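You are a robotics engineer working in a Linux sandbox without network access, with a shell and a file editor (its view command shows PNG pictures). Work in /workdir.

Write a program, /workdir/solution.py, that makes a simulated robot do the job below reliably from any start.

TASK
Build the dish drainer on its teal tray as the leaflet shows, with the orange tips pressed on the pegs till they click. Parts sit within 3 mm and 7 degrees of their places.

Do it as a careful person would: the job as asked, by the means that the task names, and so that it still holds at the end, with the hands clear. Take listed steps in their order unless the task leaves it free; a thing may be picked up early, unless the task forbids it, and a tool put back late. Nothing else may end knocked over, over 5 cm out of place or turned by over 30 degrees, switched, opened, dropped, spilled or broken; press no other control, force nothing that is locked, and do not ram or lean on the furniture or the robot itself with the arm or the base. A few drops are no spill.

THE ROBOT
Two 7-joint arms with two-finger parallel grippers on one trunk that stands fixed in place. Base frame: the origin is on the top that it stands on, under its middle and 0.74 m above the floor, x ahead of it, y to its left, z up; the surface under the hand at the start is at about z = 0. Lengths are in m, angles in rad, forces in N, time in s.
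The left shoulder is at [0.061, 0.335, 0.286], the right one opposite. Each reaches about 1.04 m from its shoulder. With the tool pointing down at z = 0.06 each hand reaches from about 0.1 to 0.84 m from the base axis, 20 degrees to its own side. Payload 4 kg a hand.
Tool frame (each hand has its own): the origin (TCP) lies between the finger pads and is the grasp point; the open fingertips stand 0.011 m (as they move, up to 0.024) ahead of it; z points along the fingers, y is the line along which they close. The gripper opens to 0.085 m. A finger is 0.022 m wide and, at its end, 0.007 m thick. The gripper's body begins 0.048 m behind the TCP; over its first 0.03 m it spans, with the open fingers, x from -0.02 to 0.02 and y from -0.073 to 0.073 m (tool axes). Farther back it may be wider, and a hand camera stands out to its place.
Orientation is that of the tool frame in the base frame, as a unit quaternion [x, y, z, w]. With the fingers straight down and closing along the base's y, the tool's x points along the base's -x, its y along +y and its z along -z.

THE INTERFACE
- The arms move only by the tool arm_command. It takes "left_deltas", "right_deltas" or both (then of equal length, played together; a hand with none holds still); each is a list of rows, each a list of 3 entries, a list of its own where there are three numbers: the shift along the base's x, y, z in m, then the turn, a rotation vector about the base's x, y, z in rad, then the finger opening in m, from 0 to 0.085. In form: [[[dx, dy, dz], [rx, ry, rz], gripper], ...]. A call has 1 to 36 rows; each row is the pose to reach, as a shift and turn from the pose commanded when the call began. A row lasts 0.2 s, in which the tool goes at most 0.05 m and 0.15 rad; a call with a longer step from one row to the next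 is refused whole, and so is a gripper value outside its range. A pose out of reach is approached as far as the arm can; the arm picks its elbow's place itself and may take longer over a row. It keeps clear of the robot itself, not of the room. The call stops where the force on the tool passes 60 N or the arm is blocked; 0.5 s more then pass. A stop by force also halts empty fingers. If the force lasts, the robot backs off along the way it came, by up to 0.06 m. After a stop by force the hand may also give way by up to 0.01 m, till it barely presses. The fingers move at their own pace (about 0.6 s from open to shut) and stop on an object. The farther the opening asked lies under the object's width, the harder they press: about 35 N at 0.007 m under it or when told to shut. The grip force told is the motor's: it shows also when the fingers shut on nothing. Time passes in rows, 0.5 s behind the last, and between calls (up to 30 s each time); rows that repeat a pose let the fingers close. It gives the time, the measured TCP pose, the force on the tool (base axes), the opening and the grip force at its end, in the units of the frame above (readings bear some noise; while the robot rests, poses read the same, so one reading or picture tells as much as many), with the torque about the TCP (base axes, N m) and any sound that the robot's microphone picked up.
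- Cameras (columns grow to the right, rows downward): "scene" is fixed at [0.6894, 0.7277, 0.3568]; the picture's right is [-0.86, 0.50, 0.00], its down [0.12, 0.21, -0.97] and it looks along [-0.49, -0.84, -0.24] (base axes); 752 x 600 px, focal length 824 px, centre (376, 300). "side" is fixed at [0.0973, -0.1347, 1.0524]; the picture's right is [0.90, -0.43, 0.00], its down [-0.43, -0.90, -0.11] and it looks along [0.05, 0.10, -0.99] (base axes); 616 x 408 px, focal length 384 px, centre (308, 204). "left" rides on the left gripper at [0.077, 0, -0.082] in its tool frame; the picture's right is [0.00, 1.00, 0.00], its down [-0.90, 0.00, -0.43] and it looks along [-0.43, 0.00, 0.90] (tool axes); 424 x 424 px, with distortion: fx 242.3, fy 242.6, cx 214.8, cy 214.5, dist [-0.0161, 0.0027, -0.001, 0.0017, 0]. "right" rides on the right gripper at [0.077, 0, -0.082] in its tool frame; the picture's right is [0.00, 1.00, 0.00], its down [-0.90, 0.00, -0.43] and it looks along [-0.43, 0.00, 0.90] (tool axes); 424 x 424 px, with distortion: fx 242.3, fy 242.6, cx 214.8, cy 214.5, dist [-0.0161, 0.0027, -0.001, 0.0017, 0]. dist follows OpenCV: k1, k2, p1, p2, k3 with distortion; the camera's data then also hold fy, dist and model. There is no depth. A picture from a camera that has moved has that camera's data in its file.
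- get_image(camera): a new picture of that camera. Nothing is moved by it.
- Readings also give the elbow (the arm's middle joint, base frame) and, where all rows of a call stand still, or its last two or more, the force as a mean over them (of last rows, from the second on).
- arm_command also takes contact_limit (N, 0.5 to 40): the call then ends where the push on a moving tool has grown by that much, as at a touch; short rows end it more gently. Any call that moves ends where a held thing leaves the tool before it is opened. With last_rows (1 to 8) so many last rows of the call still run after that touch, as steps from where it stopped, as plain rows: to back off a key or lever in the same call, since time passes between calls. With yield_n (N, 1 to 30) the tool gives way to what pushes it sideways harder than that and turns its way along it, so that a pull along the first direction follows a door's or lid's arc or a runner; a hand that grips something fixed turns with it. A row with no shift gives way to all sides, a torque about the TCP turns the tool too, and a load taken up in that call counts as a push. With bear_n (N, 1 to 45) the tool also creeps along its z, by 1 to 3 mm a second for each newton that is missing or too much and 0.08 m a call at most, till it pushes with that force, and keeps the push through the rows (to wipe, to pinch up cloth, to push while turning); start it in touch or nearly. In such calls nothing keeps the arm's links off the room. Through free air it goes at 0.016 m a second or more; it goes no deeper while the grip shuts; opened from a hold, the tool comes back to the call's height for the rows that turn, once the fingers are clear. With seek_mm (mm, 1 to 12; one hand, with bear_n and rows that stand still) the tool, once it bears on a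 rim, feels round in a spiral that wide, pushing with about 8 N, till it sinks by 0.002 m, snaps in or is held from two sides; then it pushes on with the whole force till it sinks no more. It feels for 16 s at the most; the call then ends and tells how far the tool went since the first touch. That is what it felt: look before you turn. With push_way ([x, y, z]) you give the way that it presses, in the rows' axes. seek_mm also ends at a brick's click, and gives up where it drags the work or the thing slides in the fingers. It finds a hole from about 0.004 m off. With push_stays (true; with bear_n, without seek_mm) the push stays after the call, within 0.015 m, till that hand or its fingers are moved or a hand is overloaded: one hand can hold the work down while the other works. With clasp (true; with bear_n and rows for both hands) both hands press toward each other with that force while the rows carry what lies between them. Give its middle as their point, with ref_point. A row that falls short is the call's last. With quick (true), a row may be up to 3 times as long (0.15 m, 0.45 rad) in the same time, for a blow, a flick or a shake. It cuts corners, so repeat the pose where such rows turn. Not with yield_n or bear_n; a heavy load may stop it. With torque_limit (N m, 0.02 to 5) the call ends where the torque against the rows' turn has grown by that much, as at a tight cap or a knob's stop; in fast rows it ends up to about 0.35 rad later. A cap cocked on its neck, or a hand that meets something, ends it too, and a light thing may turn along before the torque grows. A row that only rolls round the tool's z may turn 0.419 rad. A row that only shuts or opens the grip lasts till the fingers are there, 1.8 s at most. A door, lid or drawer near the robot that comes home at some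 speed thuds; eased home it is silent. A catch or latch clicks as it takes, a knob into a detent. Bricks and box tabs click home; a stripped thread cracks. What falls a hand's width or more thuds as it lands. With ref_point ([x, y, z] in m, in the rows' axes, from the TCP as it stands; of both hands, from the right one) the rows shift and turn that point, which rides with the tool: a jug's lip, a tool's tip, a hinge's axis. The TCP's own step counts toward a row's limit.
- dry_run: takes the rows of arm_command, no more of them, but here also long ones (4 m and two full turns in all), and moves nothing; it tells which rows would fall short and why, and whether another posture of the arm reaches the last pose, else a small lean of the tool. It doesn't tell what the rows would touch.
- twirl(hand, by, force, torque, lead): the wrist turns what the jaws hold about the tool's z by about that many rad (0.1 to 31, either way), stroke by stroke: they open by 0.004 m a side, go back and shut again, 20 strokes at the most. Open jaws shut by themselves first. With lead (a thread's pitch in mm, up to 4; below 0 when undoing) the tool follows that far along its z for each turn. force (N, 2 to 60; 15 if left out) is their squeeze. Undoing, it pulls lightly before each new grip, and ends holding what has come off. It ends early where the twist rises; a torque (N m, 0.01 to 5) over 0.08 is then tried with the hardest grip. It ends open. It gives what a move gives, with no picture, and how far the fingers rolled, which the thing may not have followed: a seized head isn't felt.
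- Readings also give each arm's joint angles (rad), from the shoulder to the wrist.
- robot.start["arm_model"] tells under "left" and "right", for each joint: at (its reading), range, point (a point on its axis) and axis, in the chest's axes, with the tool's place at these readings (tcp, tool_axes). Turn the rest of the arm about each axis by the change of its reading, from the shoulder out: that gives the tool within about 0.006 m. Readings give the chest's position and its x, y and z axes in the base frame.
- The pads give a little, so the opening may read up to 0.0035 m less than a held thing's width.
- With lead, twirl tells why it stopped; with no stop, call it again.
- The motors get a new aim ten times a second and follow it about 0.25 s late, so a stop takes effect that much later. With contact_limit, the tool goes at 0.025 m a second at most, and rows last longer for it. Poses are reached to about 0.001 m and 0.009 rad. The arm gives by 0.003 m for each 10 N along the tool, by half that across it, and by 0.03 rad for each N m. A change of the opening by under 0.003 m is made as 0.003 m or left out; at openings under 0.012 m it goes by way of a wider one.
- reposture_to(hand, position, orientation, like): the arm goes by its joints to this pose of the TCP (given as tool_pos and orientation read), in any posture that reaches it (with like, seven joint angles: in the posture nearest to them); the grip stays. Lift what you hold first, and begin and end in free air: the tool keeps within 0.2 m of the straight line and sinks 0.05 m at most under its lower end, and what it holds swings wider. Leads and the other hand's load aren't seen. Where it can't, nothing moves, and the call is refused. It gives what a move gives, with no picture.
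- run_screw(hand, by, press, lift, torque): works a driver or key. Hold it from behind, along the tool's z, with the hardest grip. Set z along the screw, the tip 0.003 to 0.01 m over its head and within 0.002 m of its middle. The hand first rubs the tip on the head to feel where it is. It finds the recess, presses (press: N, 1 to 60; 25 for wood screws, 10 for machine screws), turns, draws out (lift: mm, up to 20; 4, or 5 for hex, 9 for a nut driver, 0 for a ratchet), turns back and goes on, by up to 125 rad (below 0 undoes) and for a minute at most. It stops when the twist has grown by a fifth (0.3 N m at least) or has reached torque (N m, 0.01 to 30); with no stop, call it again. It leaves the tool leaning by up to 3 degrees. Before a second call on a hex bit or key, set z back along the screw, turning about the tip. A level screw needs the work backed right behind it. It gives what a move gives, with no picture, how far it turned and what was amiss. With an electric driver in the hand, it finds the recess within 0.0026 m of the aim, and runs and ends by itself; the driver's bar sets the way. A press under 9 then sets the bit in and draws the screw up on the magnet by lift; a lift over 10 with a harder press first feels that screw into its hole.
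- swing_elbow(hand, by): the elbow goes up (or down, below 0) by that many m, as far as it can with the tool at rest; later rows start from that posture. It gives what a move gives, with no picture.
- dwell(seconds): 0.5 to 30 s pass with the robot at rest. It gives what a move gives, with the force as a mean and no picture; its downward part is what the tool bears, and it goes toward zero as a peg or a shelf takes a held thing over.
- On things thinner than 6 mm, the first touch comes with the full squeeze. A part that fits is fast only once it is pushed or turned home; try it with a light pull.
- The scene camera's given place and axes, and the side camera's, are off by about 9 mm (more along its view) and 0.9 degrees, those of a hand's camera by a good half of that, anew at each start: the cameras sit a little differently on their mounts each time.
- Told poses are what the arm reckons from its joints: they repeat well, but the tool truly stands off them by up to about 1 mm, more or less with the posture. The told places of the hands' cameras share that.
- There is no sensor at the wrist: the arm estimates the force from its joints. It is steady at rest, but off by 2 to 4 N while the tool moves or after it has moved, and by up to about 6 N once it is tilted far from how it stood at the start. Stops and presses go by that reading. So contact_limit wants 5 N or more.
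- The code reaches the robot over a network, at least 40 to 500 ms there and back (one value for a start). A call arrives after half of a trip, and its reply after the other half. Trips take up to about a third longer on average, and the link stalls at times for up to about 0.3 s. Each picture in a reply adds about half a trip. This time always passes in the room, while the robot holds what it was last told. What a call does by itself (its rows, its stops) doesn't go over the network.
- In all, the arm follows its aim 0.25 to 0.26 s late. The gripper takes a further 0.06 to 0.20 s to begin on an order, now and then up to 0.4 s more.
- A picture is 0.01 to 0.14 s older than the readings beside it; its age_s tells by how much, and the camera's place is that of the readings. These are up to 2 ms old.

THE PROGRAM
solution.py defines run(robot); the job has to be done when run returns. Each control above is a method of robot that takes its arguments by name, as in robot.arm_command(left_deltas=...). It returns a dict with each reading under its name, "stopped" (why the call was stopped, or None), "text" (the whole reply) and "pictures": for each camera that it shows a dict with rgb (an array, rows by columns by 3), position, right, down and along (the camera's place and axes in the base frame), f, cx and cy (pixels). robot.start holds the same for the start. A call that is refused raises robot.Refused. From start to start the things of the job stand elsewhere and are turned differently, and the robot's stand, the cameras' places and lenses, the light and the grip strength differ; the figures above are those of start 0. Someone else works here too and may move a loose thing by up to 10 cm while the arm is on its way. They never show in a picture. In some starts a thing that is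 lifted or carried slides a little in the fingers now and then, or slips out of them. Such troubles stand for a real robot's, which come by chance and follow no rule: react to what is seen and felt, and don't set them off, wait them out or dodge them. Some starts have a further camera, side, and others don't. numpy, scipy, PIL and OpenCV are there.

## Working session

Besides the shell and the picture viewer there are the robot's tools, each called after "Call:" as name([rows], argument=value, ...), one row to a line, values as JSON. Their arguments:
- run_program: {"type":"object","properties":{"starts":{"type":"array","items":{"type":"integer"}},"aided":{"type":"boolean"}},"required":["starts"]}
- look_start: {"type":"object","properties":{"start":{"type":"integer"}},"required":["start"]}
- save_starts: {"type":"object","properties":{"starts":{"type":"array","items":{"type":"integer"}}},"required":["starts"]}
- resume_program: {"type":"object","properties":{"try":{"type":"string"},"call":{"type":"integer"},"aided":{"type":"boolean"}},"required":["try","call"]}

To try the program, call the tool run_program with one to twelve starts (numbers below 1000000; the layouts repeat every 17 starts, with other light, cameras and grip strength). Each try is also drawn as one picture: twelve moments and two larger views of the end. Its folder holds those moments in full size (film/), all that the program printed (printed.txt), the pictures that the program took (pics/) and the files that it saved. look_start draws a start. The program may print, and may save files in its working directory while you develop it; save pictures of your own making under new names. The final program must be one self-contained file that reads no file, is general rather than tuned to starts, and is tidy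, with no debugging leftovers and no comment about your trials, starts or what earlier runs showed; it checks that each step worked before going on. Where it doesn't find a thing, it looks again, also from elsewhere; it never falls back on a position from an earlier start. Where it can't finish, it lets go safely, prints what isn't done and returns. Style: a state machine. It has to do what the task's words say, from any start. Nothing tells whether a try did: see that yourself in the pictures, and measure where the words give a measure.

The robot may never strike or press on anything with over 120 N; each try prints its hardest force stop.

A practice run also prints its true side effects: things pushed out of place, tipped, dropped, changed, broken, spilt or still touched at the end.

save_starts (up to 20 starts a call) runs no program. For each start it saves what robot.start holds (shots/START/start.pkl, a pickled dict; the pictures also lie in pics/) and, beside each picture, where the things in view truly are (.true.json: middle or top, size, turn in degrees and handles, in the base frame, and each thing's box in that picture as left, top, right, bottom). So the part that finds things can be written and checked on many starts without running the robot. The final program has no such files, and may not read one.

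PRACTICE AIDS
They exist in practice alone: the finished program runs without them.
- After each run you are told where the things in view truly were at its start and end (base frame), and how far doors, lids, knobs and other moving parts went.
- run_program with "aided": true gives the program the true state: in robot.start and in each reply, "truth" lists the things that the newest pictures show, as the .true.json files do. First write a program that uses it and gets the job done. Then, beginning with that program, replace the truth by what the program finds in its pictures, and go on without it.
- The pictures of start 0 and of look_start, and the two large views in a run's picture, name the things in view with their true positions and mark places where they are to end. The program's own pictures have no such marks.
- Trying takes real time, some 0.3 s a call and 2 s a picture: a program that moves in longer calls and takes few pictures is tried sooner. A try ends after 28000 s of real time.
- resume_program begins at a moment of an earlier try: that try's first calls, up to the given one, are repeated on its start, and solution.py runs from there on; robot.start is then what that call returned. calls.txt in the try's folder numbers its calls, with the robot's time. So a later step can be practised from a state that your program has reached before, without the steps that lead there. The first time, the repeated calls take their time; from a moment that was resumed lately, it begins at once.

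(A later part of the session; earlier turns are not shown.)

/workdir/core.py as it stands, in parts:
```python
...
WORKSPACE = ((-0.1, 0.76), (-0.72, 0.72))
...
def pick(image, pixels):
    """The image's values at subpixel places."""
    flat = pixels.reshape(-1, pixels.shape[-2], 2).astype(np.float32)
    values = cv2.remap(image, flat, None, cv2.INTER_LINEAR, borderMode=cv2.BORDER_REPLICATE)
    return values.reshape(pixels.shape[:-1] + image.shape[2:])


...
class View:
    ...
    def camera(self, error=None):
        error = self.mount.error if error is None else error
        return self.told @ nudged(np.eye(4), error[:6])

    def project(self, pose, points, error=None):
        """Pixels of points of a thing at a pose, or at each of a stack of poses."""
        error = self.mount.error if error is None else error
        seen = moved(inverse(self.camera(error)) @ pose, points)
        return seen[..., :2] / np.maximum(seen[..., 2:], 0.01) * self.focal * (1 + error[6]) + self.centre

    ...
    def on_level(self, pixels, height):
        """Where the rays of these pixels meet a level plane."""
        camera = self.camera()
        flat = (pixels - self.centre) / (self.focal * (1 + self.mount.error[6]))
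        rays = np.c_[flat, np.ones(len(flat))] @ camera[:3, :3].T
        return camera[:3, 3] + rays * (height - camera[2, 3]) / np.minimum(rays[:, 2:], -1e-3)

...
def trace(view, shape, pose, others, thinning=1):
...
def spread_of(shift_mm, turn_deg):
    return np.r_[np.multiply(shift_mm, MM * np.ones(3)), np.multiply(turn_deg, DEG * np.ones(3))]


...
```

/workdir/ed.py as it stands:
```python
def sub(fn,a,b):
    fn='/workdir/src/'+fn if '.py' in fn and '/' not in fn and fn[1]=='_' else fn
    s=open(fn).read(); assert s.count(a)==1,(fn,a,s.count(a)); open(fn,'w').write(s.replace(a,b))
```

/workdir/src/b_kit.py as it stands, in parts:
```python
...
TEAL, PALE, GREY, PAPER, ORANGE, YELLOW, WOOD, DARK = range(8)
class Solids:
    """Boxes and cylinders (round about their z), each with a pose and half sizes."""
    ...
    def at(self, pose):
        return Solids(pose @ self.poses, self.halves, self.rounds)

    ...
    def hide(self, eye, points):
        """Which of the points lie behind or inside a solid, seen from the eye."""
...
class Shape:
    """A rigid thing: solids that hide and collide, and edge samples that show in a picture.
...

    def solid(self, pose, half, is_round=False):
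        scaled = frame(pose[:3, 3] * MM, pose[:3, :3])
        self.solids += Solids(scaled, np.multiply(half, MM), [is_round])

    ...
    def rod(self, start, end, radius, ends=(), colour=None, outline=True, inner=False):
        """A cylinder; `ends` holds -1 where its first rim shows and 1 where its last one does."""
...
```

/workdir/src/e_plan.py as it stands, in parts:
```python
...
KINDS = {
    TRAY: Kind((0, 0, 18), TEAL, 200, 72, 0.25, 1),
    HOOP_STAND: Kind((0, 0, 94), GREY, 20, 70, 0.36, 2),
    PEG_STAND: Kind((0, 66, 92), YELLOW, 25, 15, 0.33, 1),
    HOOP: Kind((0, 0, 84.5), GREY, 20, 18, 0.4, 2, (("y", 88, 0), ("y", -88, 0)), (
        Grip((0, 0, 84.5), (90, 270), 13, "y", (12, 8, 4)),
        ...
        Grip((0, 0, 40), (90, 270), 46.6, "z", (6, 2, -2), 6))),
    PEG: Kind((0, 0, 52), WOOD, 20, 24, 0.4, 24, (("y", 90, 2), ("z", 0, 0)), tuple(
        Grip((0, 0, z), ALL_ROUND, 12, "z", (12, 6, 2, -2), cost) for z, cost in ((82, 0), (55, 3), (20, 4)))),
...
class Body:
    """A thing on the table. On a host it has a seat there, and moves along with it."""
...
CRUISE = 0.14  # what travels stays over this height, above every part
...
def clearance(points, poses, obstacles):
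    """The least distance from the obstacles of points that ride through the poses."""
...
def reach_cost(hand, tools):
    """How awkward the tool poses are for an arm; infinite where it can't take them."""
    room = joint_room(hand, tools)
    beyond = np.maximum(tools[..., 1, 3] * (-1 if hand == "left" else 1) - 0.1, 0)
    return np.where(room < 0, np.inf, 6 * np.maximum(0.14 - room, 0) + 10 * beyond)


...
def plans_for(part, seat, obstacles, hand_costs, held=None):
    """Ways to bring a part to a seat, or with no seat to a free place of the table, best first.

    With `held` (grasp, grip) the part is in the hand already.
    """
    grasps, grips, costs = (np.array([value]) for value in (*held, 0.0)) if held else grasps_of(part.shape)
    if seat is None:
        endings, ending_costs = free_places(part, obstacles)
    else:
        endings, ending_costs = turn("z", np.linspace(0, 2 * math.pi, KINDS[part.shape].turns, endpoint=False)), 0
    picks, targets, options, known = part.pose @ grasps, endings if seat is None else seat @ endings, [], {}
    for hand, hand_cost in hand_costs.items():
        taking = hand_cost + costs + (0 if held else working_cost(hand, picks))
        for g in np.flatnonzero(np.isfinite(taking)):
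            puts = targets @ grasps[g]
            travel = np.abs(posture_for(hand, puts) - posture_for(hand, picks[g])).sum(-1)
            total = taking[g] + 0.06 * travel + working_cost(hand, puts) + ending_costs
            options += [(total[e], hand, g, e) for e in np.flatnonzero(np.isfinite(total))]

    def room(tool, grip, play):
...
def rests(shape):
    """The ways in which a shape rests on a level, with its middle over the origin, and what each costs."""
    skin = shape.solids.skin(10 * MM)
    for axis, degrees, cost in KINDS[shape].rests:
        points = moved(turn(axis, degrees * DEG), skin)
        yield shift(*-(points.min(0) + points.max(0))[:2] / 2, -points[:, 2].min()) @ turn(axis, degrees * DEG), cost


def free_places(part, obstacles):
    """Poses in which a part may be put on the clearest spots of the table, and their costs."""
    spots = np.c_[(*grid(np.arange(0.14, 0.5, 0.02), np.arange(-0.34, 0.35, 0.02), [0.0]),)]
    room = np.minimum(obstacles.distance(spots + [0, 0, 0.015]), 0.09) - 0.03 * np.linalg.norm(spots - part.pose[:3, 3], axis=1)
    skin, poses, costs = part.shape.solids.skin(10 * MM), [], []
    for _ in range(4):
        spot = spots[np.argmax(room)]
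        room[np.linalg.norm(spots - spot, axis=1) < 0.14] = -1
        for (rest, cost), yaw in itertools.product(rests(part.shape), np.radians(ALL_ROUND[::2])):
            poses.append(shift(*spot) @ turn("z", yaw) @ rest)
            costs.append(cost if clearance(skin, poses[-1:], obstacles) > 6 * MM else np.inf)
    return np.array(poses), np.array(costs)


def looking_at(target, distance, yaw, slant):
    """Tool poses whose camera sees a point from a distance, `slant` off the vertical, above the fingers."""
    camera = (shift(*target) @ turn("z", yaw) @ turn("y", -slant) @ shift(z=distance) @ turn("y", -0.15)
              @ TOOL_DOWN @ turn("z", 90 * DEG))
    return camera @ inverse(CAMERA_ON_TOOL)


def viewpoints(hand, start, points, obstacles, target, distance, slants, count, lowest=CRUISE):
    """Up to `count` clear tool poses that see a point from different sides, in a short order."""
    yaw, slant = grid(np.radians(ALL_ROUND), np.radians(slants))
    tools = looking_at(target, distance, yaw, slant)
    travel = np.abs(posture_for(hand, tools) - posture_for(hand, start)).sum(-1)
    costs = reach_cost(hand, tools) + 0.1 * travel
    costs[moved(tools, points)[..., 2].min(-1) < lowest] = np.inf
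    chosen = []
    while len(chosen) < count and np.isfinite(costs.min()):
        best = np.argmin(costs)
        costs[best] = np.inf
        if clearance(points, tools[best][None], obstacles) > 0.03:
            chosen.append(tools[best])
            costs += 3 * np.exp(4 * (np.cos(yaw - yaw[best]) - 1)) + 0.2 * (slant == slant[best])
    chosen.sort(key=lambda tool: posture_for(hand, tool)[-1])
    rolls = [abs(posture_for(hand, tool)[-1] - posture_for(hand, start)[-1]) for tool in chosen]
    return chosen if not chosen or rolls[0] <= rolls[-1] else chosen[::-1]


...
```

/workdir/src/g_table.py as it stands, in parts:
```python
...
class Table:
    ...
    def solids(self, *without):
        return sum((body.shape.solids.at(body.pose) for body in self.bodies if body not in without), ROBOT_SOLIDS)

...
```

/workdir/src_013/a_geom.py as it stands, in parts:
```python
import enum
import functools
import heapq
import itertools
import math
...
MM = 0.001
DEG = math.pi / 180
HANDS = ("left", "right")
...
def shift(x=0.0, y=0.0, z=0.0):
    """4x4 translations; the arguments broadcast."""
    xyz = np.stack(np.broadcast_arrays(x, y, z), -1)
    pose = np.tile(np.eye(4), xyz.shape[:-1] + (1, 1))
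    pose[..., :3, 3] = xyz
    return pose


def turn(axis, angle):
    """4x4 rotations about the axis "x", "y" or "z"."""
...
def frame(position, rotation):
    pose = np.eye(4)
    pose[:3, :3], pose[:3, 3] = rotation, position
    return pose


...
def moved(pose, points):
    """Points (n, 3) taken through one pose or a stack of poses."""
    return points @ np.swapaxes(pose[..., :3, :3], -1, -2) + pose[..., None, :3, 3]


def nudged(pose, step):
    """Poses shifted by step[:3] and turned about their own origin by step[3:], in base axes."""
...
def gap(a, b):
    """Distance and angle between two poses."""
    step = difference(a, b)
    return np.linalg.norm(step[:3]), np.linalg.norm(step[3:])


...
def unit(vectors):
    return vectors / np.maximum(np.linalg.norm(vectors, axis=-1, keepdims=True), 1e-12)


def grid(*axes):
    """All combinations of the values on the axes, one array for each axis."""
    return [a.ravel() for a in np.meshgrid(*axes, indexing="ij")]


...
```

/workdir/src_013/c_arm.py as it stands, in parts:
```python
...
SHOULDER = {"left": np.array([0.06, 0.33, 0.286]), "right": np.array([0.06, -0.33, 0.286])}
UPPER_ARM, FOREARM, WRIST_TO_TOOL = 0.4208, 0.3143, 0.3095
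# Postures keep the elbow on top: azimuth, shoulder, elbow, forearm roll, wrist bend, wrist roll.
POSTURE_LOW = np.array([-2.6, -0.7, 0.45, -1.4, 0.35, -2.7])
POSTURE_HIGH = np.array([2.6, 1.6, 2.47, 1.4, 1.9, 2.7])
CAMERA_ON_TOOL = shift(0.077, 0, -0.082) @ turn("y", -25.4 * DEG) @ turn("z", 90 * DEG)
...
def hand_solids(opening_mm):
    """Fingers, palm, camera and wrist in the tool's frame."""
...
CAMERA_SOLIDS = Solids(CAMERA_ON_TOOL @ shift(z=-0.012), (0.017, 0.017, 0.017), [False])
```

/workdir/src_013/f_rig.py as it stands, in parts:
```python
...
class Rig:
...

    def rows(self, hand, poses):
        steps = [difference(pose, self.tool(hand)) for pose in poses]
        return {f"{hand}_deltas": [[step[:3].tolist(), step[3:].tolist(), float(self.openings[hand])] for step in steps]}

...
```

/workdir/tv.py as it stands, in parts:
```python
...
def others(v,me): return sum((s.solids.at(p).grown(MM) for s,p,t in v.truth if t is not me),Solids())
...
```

```bash
cd /workdir; python - <<'E'
from ed import sub
sub('c_arm.py','POSTURE_LOW = np.array([-2.6, -0.7, 0.45, -1.4, 0.35, -2.7])','POSTURE_LOW = np.array([-2.6, -0.7, 0.45, -1.8, 0.35, -2.7])')
sub('c_arm.py','POSTURE_HIGH = np.array([2.6, 1.6, 2.47, 1.4, 1.9, 2.7])','POSTURE_HIGH = np.array([2.6, 1.6, 2.47, 1.8, 1.9, 2.7])')
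sub('b_kit.py','''    def solid(self, pose, half, is_round=False):''','''    @functools.cached_property
    def skin(self):
        return self.solids.skin(10 * MM)

    @functools.cached_property
    def middle(self):
        return (self.skin.min(0) + self.skin.max(0)) / 2

    def solid(self, pose, half, is_round=False):''')
sub('e_plan.py','''    skin = shape.solids.skin(10 * MM)
    for axis, degrees, cost in KINDS[shape].rests:
        points = moved(turn(axis, degrees * DEG), skin)
        yield shift(*-(points.min(0) + points.max(0))[:2] / 2, -points[:, 2].min()) @ turn(axis, degrees * DEG), cost
''','''    for axis, degrees, cost in KINDS[shape].rests:
        pose = turn(axis, degrees * DEG) @ shift(*-shape.middle)
        yield shift(z=-moved(pose, shape.skin)[:, 2].min()) @ pose, cost
''')
sub('e_plan.py','skin, poses, costs = part.shape.solids.skin(10 * MM), [], []','poses, costs = [], []')
sub('e_plan.py','clearance(skin, poses[-1:], obstacles)','clearance(part.shape.skin, poses[-1:], obstacles)')
sub('e_plan.py','''turn("z", np.linspace(0, 2 * math.pi, KINDS[part.shape].turns, endpoint=False)), 0
''','''turn("z", np.linspace(0, 2 * math.pi, KINDS[part.shape].turns, endpoint=False)), 0
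        costs = costs + 10 * np.maximum(np.arccos(np.clip(-grasps[:, 2, 2], -1, 1)) - 35 * DEG, 0)
''')
sub('e_plan.py','(("y", 90, 2), ("z", 0, 0))','(("y", 90, 0), ("z", 0, 8))')
sub('e_plan.py','''def looking_at(''','''def way_round(part, seat, obstacles, asides):
    """Of plans that put a part aside, the one from which it is best brought to its seat; or None."""
    rated, fruitful = {}, 0
    for plan in asides:
        if plan.ending.tobytes() not in rated:
            onward = next(plans_for(Body(part.shape, plan.ending), seat, obstacles, dict.fromkeys(HANDS, 0)), None)
            rated[plan.ending.tobytes()] = dataclasses.replace(plan, cost=plan.cost + (onward.cost + 1 if onward else 40))
            fruitful += onward is not None
            if fruitful > 3 or len(rated) > 30:
                break
    return min(rated.values(), key=lambda plan: plan.cost, default=None)


def looking_at(''')
sub('a_geom.py','import enum\n','import dataclasses\nimport enum\n')
sub('a_geom.py','import heapq\n','')
sub('e_plan.py','''def viewpoints(hand, start, points, obstacles, target, distance, slants, count, lowest=CRUISE):
    """Up to `count` clear tool poses that see a point from different sides, in a short order."""''','''def viewpoints(hand, start, points, obstacles, target, distance, slants, count, lowest=CRUISE, along=(0, 0, 0)):
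    """Up to `count` clear tool poses that see a point from different sides, in a short order.

    Those are preferred that look along the line given by `along`.
    """''')
sub('e_plan.py','costs = reach_cost(hand, tools) + 0.1 * travel\n','costs = reach_cost(hand, tools) + 0.1 * travel - 4 * np.abs((tools @ CAMERA_ON_TOOL)[:, :3, 2] @ along)\n')
sub('f_rig.py','''    def rows(self''','''    def arm(self, hand):
        """The solids of an arm as it stands, with its hand."""
        tool, elbow, links = self.tool(hand), np.array(self.reading[f"{hand}_elbow"]), Shape("arm", PALE)
        for joint in (SHOULDER[hand], tool[:3, 3] - WRIST_TO_TOOL * tool[:3, 2]):
            links.rod(joint / MM, elbow / MM, 50, outline=False)
        return links.solids + (hand_solids(round(max(self.width(hand), 0) / MM)) + CAMERA_SOLIDS).at(tool)

    def rows(self''')
E
cat > src/g_hunt.py <<'E'


# ---------------------------------------------------------------- parts that have fallen

CELL = 3 * MM
HUNT_ROUNDS = ((2000, 30, 5, 10, 3.0), (500, 60, 3, 5, 2.0), (150, 120, 1.5, 2.5, 1.2))  # kept, tries, mm, degrees, blur


def height_map(solids, ceiling):
    """For each cell of the table, the top of the solids that stay under a ceiling."""
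    heights = np.zeros([round((high - low) / CELL) for low, high in WORKSPACE], np.float32)
    outlines = [Solids(pose, half, [is_round]).skin(1.0) for pose, half, is_round in zip(solids.poses, solids.halves, solids.rounds)]
    for points in sorted(outlines, key=lambda points: points[:, 2].max()):
        if points[:, 2].max() < ceiling:
            cells = np.round((points[:, 1::-1] - (WORKSPACE[1][0], WORKSPACE[0][0])) / CELL).astype(np.int32)
            cv2.fillConvexPoly(heights, cv2.convexHull(cells), points[:, 2].max())
    return heights


def strange_edges(view, shape, bodies, others):
    """The edges in a shape's colours that no known body accounts for, as vectors of twice their angle."""
    dx, dy = (cv2.Sobel(view.soft, cv2.CV_32F, *order, scale=1 / 8) for order in ((1, 0), (0, 1)))
    xx, yy, xy = (dx * dx).sum(-1), (dy * dy).sum(-1), (dx * dy).sum(-1)
    wanted = cv2.dilate(view.colours[np.unique(shape.edges[:, 10]).astype(int)].max(0), np.ones((5, 5)))
    for body in bodies:
        for x, y in view.project(body.pose, trace(view, body.shape, body.pose, others).points):
            cv2.circle(wanted, (round(x), round(y)), 3, 0, -1)
    columns, rows = grid(*(np.arange(4, size, 8) for size in view.size))
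    floor = view.on_level(np.c_[columns, rows], 0.0)
    screens = view.hand + Solids(*(array[others.halves.max(1) > 0.14] for array in (others.poses, others.halves, others.rounds)))
    useless = screens.hide(view.camera()[:3, 3], floor) | (floor[:, 0] < WORKSPACE[0][0])
    wanted *= 1 - cv2.resize(useless.reshape(view.size // 8).T.astype(np.float32), tuple(view.size))
    return np.dstack([xx - yy, 2 * xy]) * (wanted / (xx + yy + 0.06 ** 2))[..., None]


def agreement(edges, poses, views, fields):
    """For each pose, how well the edge samples run along the fields' edges."""
    total = np.zeros(len(poses))
    for view, strange in zip(views, fields):
        for batch in np.array_split(np.arange(len(poses)), 1 + len(poses) // 5000):
            pixels = view.project(poses[batch], edges[:, :3])
            dx, dy = np.moveaxis(unit(view.project(poses[batch], edges[:, :3] + MM * edges[:, 3:6]) - pixels), -1, 0)
            scale = view.focal[0] / np.linalg.norm(poses[batch, :3, 3] - view.told[:3, 3], axis=1)
            values = pick(strange, pixels + np.dstack([dy, -dx]) * np.outer(scale, edges[:, 9])[..., None])
            total[batch] += (values[..., 0] * (dy * dy - dx * dx) - values[..., 1] * 2 * dx * dy).mean(1)
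    return total / len(views)


def dropped(shape, spots, others, random):
    """Random poses of a shape's middle over the spots, in which it touches what is under it."""
    faces = np.array([np.eye(4)] + [frame([0, 0, 0], pose[:3, :3]) for pose, _ in rests(shape)])
    poses = turn("z", random.uniform(0, 2 * math.pi, len(spots))) @ faces[random.integers(len(faces), size=len(spots))]
    tilts = random.normal(size=(len(spots), 3)) * random.choice([0, 0.2, 0.7], size=(len(spots), 1))
    poses[:, :3, :3] = Rotation.from_rotvec(tilts).as_matrix() @ poses[:, :3, :3]
    poses[:, :2, 3] = spots
    skin = random.permutation(shape.skin)[:48] - shape.middle
    for batch, ceiling in zip(np.array_split(poses, 16), itertools.cycle([0.04, 0.04, 0.04, 0.135])):
        points = moved(batch, skin)
        under = pick(height_map(others, ceiling), (points[..., 1::-1] - (WORKSPACE[1][0], WORKSPACE[0][0])) / CELL)
        batch[:, 2, 3] = (under - points[..., 2]).max(1)
    return poses


def hunt(shape, place, views, bodies, others):
    """Likely poses, best first, of a part that lies anyhow, most probably near a place."""
    random = np.random.default_rng(len(views))
    fields = [cv2.copyMakeBorder(strange_edges(view, shape, bodies, others)[1:-1, 1:-1], 1, 1, 1, 1, cv2.BORDER_CONSTANT)
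              for view in views]

    def blurred(width):
        return [cv2.GaussianBlur(strange, (0, 0), width) for strange in fields]

    xs, ys = (np.arange(low, high, CELL) for low, high in WORKSPACE)
    cells = np.c_[(*grid(xs, ys, [0.015]),)]
    busy = sum(pick(np.linalg.norm(strange, axis=-1), view.project(np.eye(4), cells).reshape(len(xs), len(ys), 2))
               for view, strange in zip(views, blurred(2)))
    busy = cv2.GaussianBlur(busy, (0, 0), 0.3 * np.ptp(shape.skin, axis=0).max() / CELL).ravel().astype(float) ** 2
    busy *= 0.03 + np.exp(-(np.linalg.norm(cells[:, :2] - place[:2], axis=1) / 0.16) ** 2) + 1e-12
    poses = dropped(shape, random.choice(cells[:, :2], 240000, p=busy / busy.sum()), others, random)
    edges = random.permutation(shape.edges)
    edges[:, :3] -= shape.middle
    merits = agreement(edges[:32], poses, views, blurred(4))
    for kept, tries, stride, swing, width in HUNT_ROUNDS:
        poses = poses[np.argsort(-merits)[:kept]]
        steps = random.normal(size=(kept, tries, 6)) * spread_of(stride, swing) * np.linspace(0, 1.3, tries)[:, None]
        brood = np.array([nudged(pose, step) for pose, step in zip(poses, steps)])
        merits = agreement(edges[:64], brood.reshape(-1, 4, 4), views, blurred(width)).reshape(kept, tries)
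        poses, merits = brood[np.arange(kept), merits.argmax(1)], merits.max(1)
    chosen = []
    for pose in poses[np.argsort(-merits)]:
        if all(gap(pose, other)[0] > 8 * MM or pose[:3, 2] @ other[:3, 2] < 0.97 for other in chosen):
            chosen.append(pose)
    return np.array(chosen[:8]) @ shift(*-shape.middle)
E
mv src/g_table.py src/h_table.py; mv src/h_job.py src/i_job.py; cat src/h_table.py | sed -n '/^class Table/,$p' | head -5
```

```text
class Table:
    """The things that have been found, and how they ride on each other."""

    def __init__(self):
        self.bodies = []
```

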